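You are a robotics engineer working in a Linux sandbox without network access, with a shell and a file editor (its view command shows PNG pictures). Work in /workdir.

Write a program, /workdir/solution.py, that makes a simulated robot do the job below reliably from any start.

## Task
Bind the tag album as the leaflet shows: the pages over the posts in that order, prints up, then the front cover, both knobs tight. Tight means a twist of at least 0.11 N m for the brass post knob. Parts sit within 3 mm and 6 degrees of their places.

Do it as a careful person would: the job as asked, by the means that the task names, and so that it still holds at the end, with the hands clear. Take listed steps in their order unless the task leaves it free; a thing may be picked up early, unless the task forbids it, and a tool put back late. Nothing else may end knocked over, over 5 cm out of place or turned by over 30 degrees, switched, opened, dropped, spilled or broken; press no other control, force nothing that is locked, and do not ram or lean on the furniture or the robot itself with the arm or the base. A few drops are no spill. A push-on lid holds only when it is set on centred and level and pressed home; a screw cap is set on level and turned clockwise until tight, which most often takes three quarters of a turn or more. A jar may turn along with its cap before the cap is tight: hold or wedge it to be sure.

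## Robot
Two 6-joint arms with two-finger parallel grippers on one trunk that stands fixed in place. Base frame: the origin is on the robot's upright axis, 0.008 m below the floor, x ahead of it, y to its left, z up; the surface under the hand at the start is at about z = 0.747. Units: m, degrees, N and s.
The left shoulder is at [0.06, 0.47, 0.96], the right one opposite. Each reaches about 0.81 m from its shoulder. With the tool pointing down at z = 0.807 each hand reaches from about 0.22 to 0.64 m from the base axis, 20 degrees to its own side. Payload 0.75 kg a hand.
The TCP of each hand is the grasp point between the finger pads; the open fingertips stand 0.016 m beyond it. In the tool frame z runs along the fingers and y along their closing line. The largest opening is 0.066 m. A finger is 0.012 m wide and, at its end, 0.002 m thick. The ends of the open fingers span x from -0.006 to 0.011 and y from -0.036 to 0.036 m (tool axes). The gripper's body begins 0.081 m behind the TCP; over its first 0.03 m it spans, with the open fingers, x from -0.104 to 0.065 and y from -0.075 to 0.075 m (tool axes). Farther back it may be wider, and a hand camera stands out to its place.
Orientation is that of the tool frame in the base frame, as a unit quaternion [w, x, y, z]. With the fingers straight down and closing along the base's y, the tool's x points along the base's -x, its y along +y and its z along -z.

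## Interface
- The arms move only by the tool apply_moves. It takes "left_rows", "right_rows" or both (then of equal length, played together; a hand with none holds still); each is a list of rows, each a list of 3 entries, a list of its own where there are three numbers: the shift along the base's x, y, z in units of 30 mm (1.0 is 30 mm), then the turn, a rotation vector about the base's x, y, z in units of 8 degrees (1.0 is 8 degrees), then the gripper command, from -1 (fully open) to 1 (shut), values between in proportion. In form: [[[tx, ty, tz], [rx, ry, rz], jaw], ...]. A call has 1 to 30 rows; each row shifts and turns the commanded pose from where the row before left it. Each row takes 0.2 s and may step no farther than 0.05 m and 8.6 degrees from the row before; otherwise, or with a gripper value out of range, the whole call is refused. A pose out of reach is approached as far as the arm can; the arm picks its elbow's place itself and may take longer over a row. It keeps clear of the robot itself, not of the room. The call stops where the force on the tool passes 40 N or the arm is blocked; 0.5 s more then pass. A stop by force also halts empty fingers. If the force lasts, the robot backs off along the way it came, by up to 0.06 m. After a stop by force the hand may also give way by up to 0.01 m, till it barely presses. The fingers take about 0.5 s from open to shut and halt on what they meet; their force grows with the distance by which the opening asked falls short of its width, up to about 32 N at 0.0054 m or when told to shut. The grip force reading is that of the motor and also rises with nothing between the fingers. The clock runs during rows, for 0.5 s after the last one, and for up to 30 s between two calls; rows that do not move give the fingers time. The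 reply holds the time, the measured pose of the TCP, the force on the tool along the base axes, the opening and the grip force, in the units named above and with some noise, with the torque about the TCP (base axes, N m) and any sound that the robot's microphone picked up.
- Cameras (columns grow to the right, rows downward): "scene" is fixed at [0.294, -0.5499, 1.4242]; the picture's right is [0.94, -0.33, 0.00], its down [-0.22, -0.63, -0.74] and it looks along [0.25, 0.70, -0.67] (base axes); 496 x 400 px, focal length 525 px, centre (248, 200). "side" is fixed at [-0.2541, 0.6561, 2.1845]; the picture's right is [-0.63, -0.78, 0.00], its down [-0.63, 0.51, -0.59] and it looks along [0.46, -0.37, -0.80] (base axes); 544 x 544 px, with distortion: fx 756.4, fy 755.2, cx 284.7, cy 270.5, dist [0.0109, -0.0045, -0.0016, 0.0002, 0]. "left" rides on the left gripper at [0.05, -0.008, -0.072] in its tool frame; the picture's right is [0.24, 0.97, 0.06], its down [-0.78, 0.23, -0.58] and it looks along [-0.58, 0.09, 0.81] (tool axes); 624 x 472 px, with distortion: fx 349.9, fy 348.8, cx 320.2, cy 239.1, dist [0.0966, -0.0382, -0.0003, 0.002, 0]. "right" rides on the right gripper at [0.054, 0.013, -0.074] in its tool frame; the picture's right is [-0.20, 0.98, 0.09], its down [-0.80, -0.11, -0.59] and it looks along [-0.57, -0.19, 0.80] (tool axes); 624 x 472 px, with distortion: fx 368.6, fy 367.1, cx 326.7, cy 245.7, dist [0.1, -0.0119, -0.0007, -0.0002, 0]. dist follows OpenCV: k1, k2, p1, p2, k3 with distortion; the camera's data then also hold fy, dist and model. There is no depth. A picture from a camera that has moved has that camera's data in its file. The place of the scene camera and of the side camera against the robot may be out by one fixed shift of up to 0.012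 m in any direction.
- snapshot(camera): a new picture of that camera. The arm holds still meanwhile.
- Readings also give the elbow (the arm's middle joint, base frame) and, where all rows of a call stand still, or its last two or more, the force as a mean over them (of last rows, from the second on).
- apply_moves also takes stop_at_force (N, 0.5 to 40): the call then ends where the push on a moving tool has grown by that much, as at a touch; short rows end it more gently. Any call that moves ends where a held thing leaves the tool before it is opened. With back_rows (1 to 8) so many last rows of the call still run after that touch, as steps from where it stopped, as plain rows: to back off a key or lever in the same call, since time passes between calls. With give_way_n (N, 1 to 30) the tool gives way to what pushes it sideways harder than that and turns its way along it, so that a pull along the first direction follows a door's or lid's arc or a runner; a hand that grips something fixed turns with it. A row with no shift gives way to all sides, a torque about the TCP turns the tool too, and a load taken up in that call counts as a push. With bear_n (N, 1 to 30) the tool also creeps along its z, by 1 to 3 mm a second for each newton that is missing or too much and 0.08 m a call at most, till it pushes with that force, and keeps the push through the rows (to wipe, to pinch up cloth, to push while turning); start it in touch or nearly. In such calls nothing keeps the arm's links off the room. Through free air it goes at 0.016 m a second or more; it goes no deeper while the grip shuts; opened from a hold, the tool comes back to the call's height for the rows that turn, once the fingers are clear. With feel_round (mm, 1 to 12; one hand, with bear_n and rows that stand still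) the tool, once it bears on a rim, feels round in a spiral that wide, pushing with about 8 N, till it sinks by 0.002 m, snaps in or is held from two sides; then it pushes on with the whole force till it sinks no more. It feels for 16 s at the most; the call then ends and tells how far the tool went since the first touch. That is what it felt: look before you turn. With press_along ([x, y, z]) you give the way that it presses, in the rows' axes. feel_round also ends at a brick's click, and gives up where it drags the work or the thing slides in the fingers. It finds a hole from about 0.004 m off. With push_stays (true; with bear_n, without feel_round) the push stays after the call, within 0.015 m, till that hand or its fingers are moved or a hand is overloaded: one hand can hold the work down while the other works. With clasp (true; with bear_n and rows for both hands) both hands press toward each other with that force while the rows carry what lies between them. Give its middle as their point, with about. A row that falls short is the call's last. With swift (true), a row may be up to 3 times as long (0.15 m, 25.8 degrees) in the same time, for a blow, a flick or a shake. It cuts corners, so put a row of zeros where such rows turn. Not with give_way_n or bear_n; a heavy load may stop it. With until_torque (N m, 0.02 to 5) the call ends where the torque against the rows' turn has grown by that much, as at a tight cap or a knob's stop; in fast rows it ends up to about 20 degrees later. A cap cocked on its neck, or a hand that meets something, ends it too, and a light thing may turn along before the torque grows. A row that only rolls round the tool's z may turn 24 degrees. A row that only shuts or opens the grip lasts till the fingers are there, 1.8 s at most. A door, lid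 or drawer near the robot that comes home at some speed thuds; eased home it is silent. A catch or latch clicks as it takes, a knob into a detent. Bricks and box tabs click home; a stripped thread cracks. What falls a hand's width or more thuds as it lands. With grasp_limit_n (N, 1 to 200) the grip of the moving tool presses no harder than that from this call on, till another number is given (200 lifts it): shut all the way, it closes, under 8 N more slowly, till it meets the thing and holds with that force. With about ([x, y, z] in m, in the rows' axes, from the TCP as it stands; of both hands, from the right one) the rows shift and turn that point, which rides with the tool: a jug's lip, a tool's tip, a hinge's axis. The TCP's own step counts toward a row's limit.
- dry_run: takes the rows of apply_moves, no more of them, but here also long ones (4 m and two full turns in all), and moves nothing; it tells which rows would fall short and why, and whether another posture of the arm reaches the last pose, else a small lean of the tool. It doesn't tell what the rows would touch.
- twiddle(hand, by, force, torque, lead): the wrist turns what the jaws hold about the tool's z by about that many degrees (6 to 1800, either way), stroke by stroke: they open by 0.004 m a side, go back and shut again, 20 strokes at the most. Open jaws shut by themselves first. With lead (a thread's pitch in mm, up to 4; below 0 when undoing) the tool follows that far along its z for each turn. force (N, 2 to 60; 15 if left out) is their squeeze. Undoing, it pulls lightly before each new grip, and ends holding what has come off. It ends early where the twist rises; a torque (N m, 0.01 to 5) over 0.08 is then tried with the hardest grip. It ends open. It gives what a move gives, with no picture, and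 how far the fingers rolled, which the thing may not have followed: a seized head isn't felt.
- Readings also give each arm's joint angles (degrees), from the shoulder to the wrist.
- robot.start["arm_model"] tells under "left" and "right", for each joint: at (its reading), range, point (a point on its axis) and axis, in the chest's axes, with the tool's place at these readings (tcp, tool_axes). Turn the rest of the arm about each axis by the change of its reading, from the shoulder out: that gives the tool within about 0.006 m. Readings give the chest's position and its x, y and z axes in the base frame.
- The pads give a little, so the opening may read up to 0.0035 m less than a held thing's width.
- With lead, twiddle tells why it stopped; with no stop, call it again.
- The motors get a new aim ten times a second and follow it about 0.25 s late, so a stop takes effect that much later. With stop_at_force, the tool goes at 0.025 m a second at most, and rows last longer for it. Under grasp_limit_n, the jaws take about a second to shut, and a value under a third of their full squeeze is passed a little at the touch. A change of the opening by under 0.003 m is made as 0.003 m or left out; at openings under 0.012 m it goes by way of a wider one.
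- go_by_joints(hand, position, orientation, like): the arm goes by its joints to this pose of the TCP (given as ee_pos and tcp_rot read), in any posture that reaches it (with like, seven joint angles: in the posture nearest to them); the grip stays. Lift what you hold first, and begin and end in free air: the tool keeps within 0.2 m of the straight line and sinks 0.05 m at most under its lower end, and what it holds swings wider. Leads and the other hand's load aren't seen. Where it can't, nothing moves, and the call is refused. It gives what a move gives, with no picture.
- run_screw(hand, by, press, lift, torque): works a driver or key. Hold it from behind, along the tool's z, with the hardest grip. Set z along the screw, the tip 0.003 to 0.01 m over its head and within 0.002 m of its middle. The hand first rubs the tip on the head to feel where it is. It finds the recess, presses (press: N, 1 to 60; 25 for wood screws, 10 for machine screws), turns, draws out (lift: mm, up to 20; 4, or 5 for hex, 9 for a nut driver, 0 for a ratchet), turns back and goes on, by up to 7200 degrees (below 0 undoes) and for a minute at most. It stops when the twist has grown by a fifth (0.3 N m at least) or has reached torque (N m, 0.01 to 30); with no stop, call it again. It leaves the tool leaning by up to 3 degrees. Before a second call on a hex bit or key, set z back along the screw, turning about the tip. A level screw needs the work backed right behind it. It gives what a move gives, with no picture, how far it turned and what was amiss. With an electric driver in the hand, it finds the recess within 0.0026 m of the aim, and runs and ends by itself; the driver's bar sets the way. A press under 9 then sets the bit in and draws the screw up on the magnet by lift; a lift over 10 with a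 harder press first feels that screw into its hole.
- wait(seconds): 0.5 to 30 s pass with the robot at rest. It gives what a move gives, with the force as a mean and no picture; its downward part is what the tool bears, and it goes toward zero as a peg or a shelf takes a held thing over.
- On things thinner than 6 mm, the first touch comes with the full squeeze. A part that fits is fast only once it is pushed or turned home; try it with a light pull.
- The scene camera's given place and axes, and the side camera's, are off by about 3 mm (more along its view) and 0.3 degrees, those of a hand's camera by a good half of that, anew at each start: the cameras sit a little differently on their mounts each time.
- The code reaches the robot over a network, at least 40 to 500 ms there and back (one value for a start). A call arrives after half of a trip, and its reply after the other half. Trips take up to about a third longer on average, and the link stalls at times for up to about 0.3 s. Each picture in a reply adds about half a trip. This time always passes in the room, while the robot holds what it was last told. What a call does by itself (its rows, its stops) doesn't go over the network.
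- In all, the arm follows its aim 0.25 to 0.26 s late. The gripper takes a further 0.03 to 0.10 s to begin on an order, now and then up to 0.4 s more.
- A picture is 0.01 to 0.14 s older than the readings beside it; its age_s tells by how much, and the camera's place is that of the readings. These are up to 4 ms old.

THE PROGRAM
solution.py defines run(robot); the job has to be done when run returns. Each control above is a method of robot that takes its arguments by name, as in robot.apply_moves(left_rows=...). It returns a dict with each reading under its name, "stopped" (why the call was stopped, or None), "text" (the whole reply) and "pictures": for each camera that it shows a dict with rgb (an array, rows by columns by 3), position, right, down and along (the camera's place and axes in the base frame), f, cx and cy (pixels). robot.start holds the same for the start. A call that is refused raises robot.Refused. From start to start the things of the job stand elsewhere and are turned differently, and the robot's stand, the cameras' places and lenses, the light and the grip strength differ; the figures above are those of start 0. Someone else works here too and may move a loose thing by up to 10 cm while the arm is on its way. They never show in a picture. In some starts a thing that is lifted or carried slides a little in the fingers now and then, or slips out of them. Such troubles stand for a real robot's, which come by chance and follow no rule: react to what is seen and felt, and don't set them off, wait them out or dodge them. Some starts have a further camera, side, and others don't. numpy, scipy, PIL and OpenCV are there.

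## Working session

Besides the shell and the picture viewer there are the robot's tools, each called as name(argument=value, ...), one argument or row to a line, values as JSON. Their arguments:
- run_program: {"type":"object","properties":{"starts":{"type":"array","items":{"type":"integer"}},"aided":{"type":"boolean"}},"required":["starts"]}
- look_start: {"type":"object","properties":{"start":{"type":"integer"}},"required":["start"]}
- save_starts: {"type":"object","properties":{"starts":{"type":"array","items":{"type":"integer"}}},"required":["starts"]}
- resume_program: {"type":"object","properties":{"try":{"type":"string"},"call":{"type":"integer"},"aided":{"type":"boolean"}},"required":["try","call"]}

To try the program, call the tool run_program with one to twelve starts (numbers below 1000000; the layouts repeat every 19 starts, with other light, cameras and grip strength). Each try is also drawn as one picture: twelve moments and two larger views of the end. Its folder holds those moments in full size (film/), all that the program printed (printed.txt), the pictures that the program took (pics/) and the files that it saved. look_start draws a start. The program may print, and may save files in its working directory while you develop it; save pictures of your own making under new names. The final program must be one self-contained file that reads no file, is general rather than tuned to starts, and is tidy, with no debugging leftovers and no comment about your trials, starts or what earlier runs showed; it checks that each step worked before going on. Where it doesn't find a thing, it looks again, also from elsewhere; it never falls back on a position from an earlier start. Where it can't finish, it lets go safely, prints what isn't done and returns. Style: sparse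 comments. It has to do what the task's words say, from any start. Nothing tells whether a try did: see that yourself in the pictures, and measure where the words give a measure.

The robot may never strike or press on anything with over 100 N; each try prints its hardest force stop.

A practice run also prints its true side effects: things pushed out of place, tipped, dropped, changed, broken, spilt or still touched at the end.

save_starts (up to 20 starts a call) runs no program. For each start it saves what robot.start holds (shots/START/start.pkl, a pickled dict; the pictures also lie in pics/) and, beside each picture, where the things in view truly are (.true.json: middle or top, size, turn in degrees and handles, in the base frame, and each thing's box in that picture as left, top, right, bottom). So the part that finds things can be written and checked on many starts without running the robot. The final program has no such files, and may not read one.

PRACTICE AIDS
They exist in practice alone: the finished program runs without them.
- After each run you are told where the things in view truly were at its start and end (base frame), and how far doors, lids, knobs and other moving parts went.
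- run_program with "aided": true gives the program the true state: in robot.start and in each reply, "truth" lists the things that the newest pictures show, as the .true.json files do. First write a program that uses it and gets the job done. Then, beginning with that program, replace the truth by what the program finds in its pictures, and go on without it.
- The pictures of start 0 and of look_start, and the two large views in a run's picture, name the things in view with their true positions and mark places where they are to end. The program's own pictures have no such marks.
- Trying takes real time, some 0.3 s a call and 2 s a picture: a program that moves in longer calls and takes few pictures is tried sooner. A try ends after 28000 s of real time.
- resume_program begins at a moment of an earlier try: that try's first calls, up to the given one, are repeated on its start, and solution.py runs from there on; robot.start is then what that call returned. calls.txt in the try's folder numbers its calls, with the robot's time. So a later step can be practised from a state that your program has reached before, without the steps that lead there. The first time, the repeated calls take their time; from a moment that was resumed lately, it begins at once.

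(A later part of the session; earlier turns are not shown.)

View /workdir/v/all_30110.png

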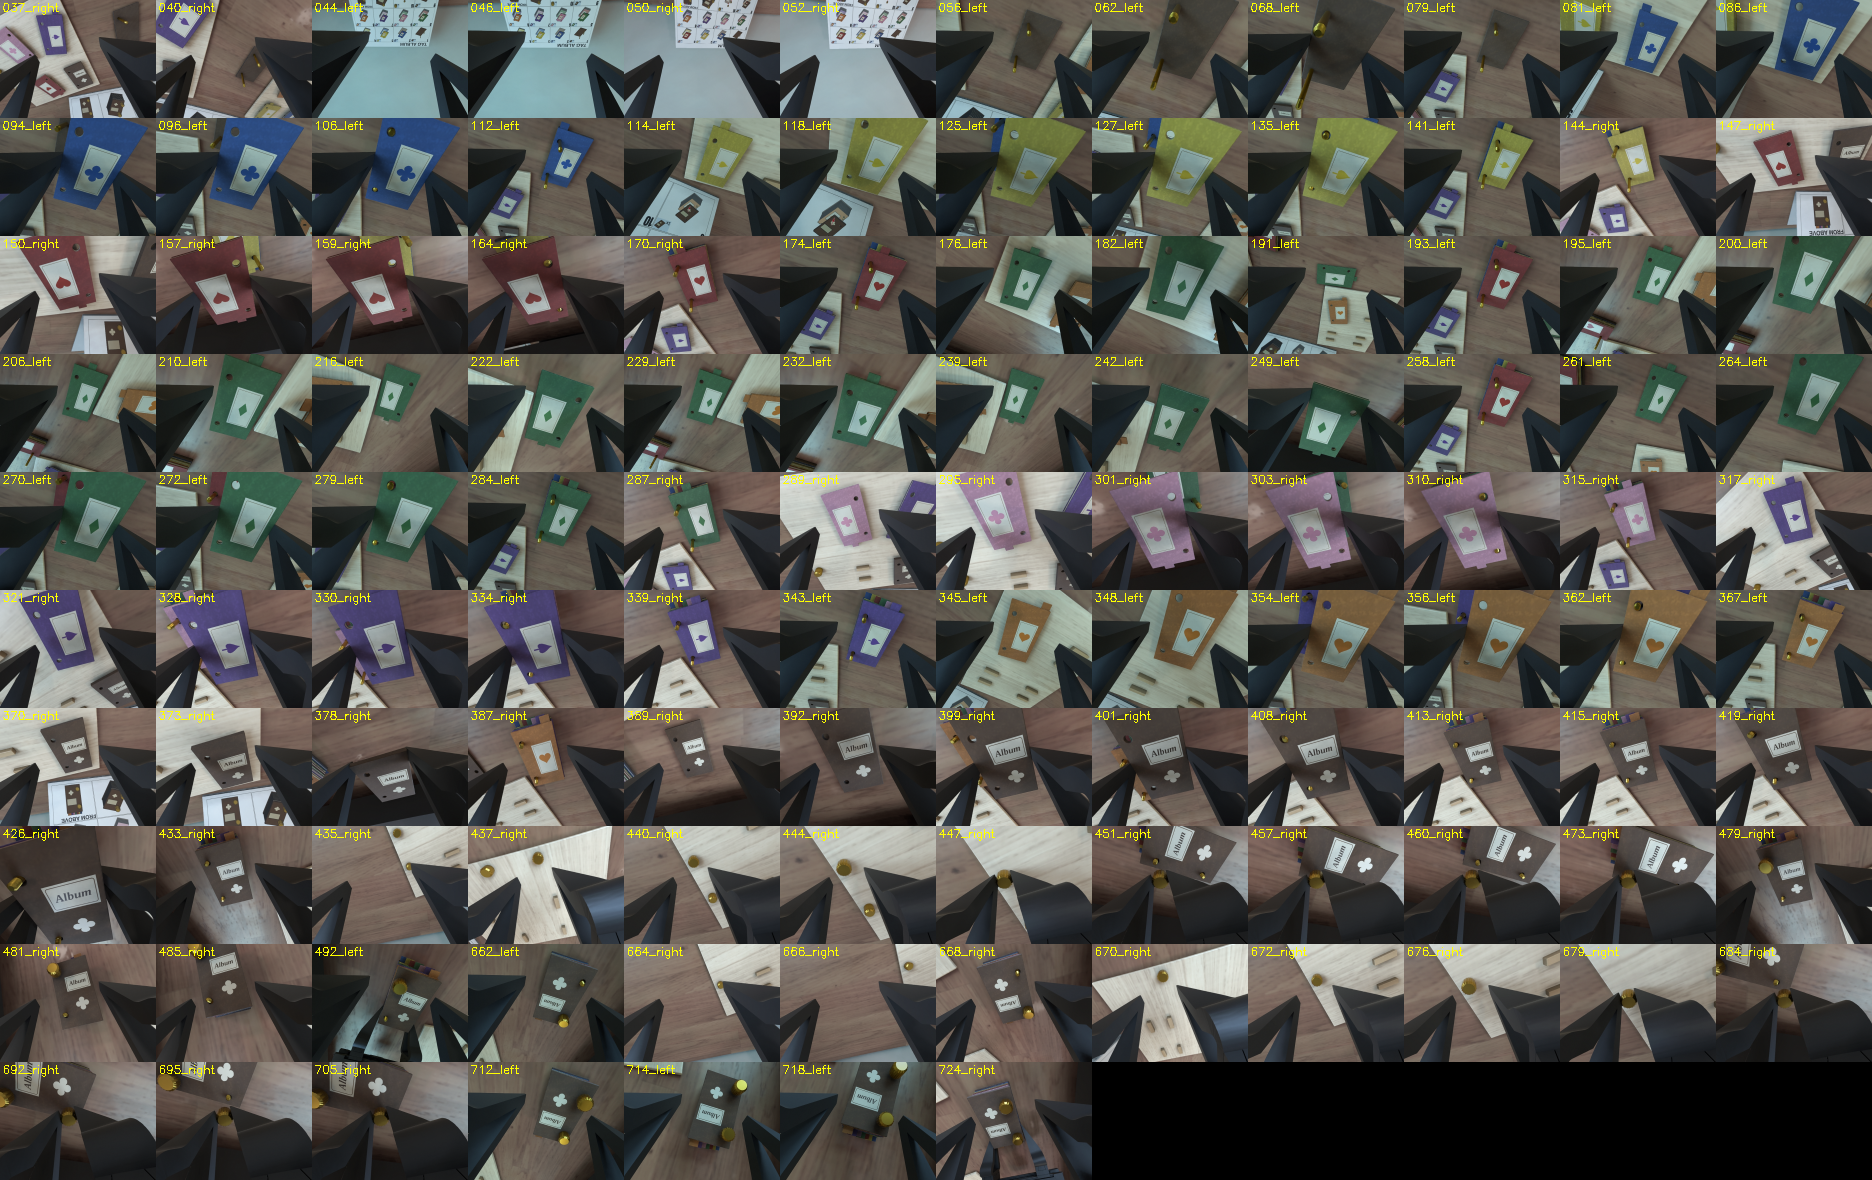

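View /workdir/v/all_30112.png

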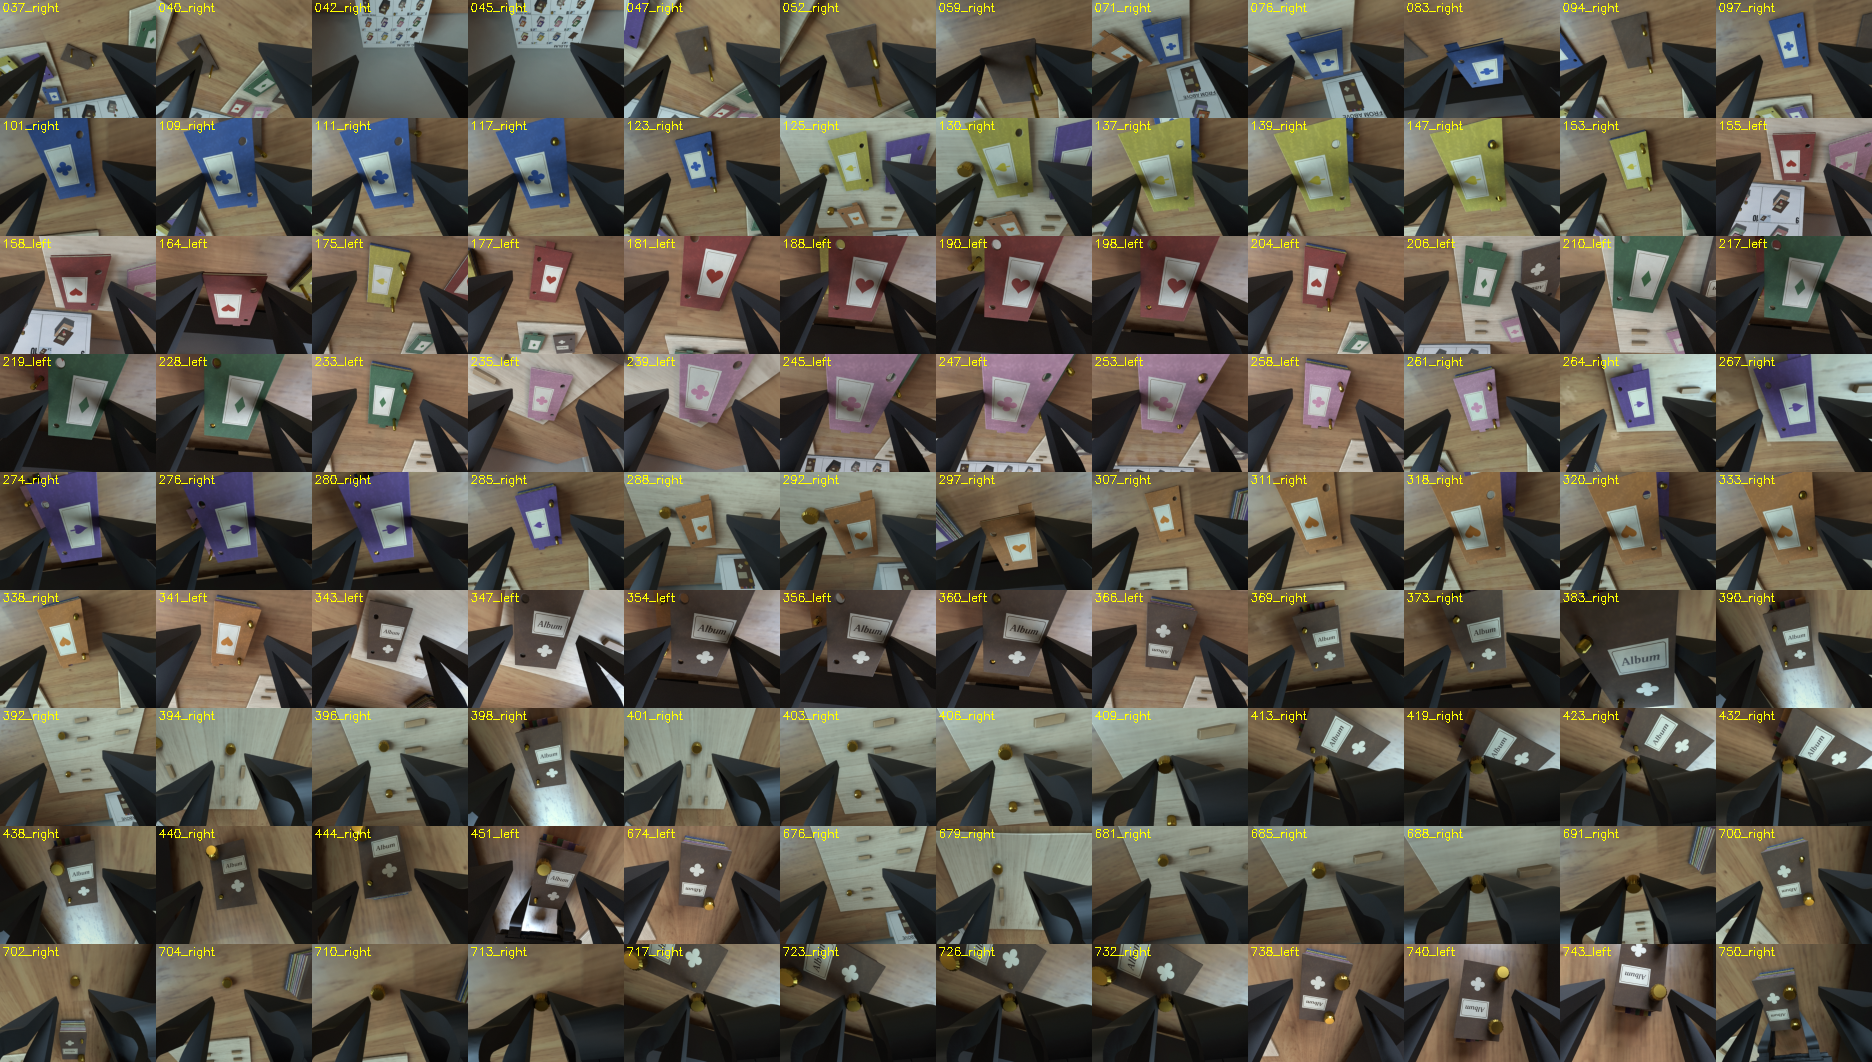

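View /workdir/v/all_30120.png

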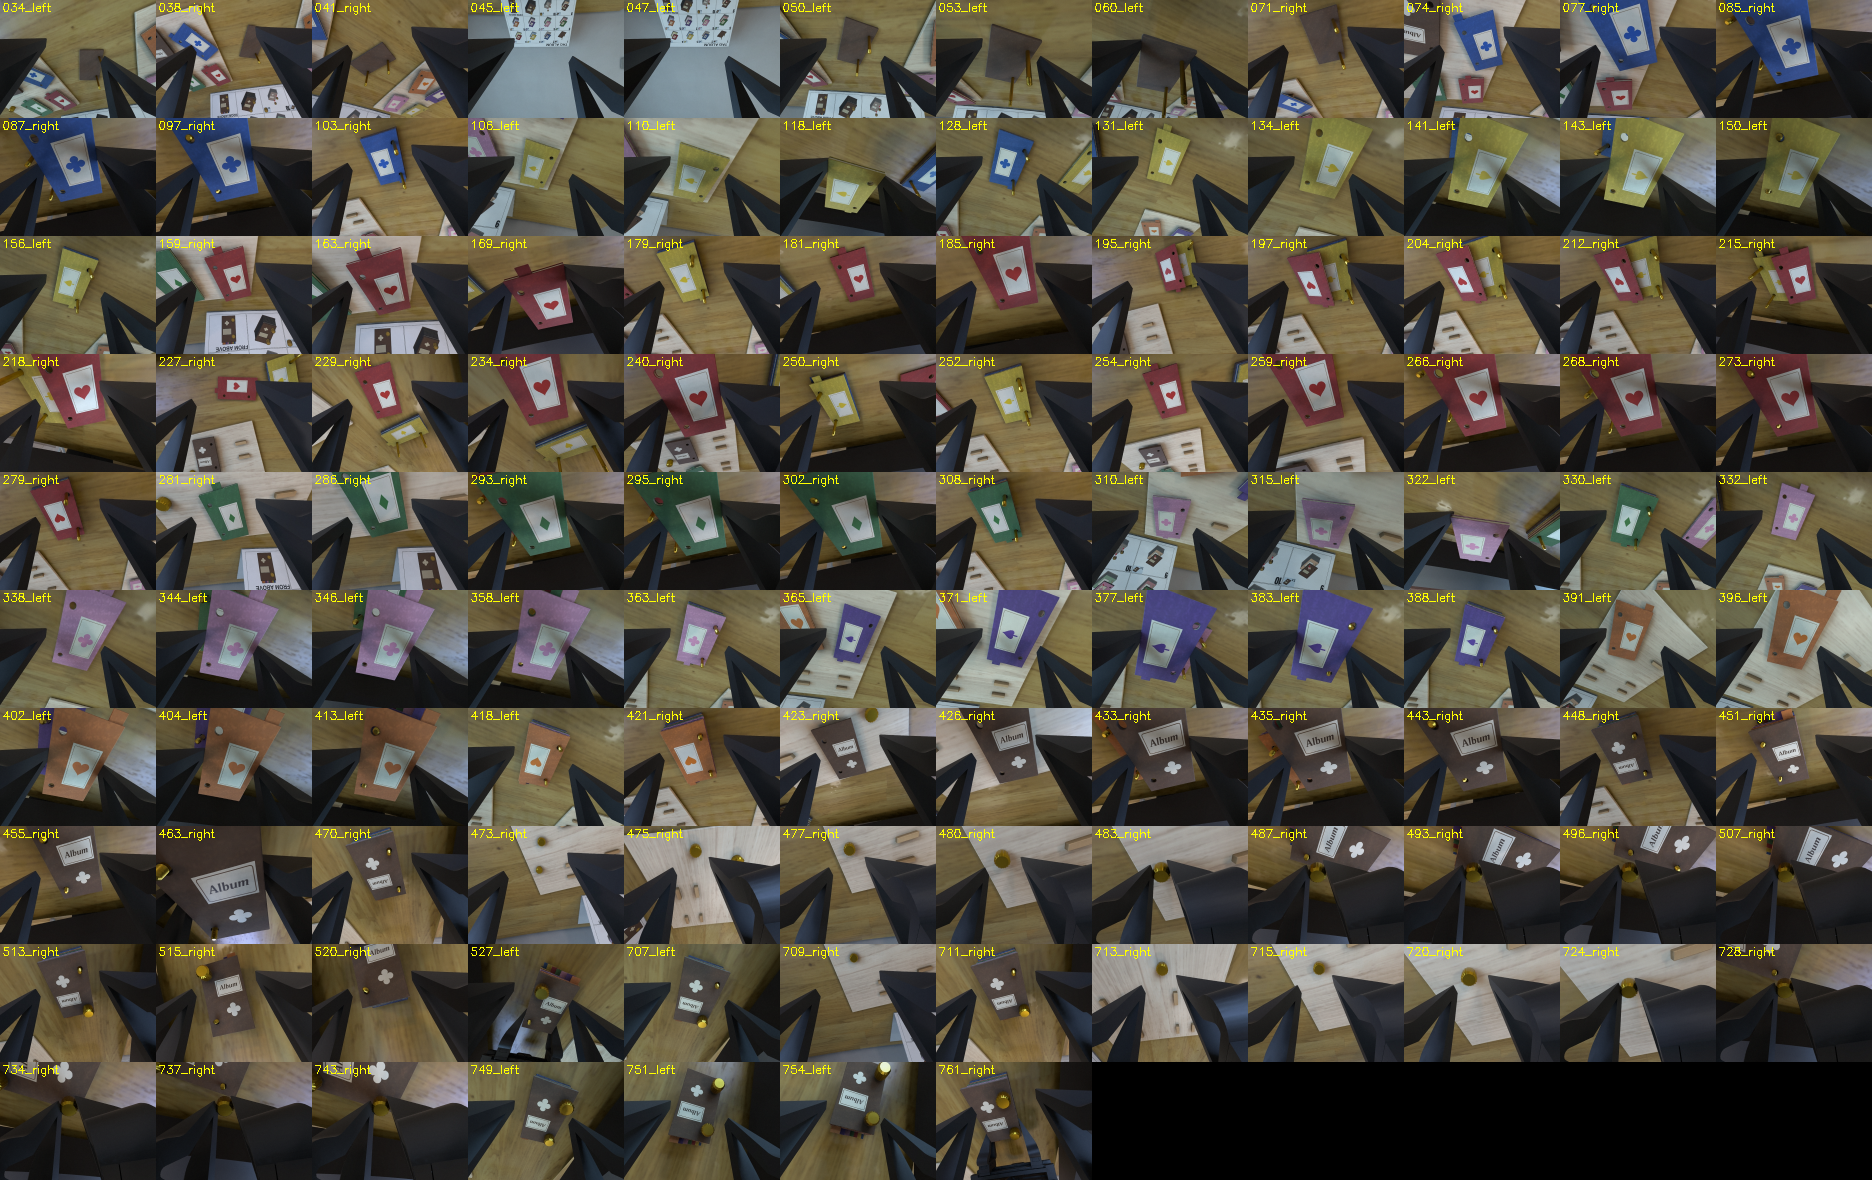

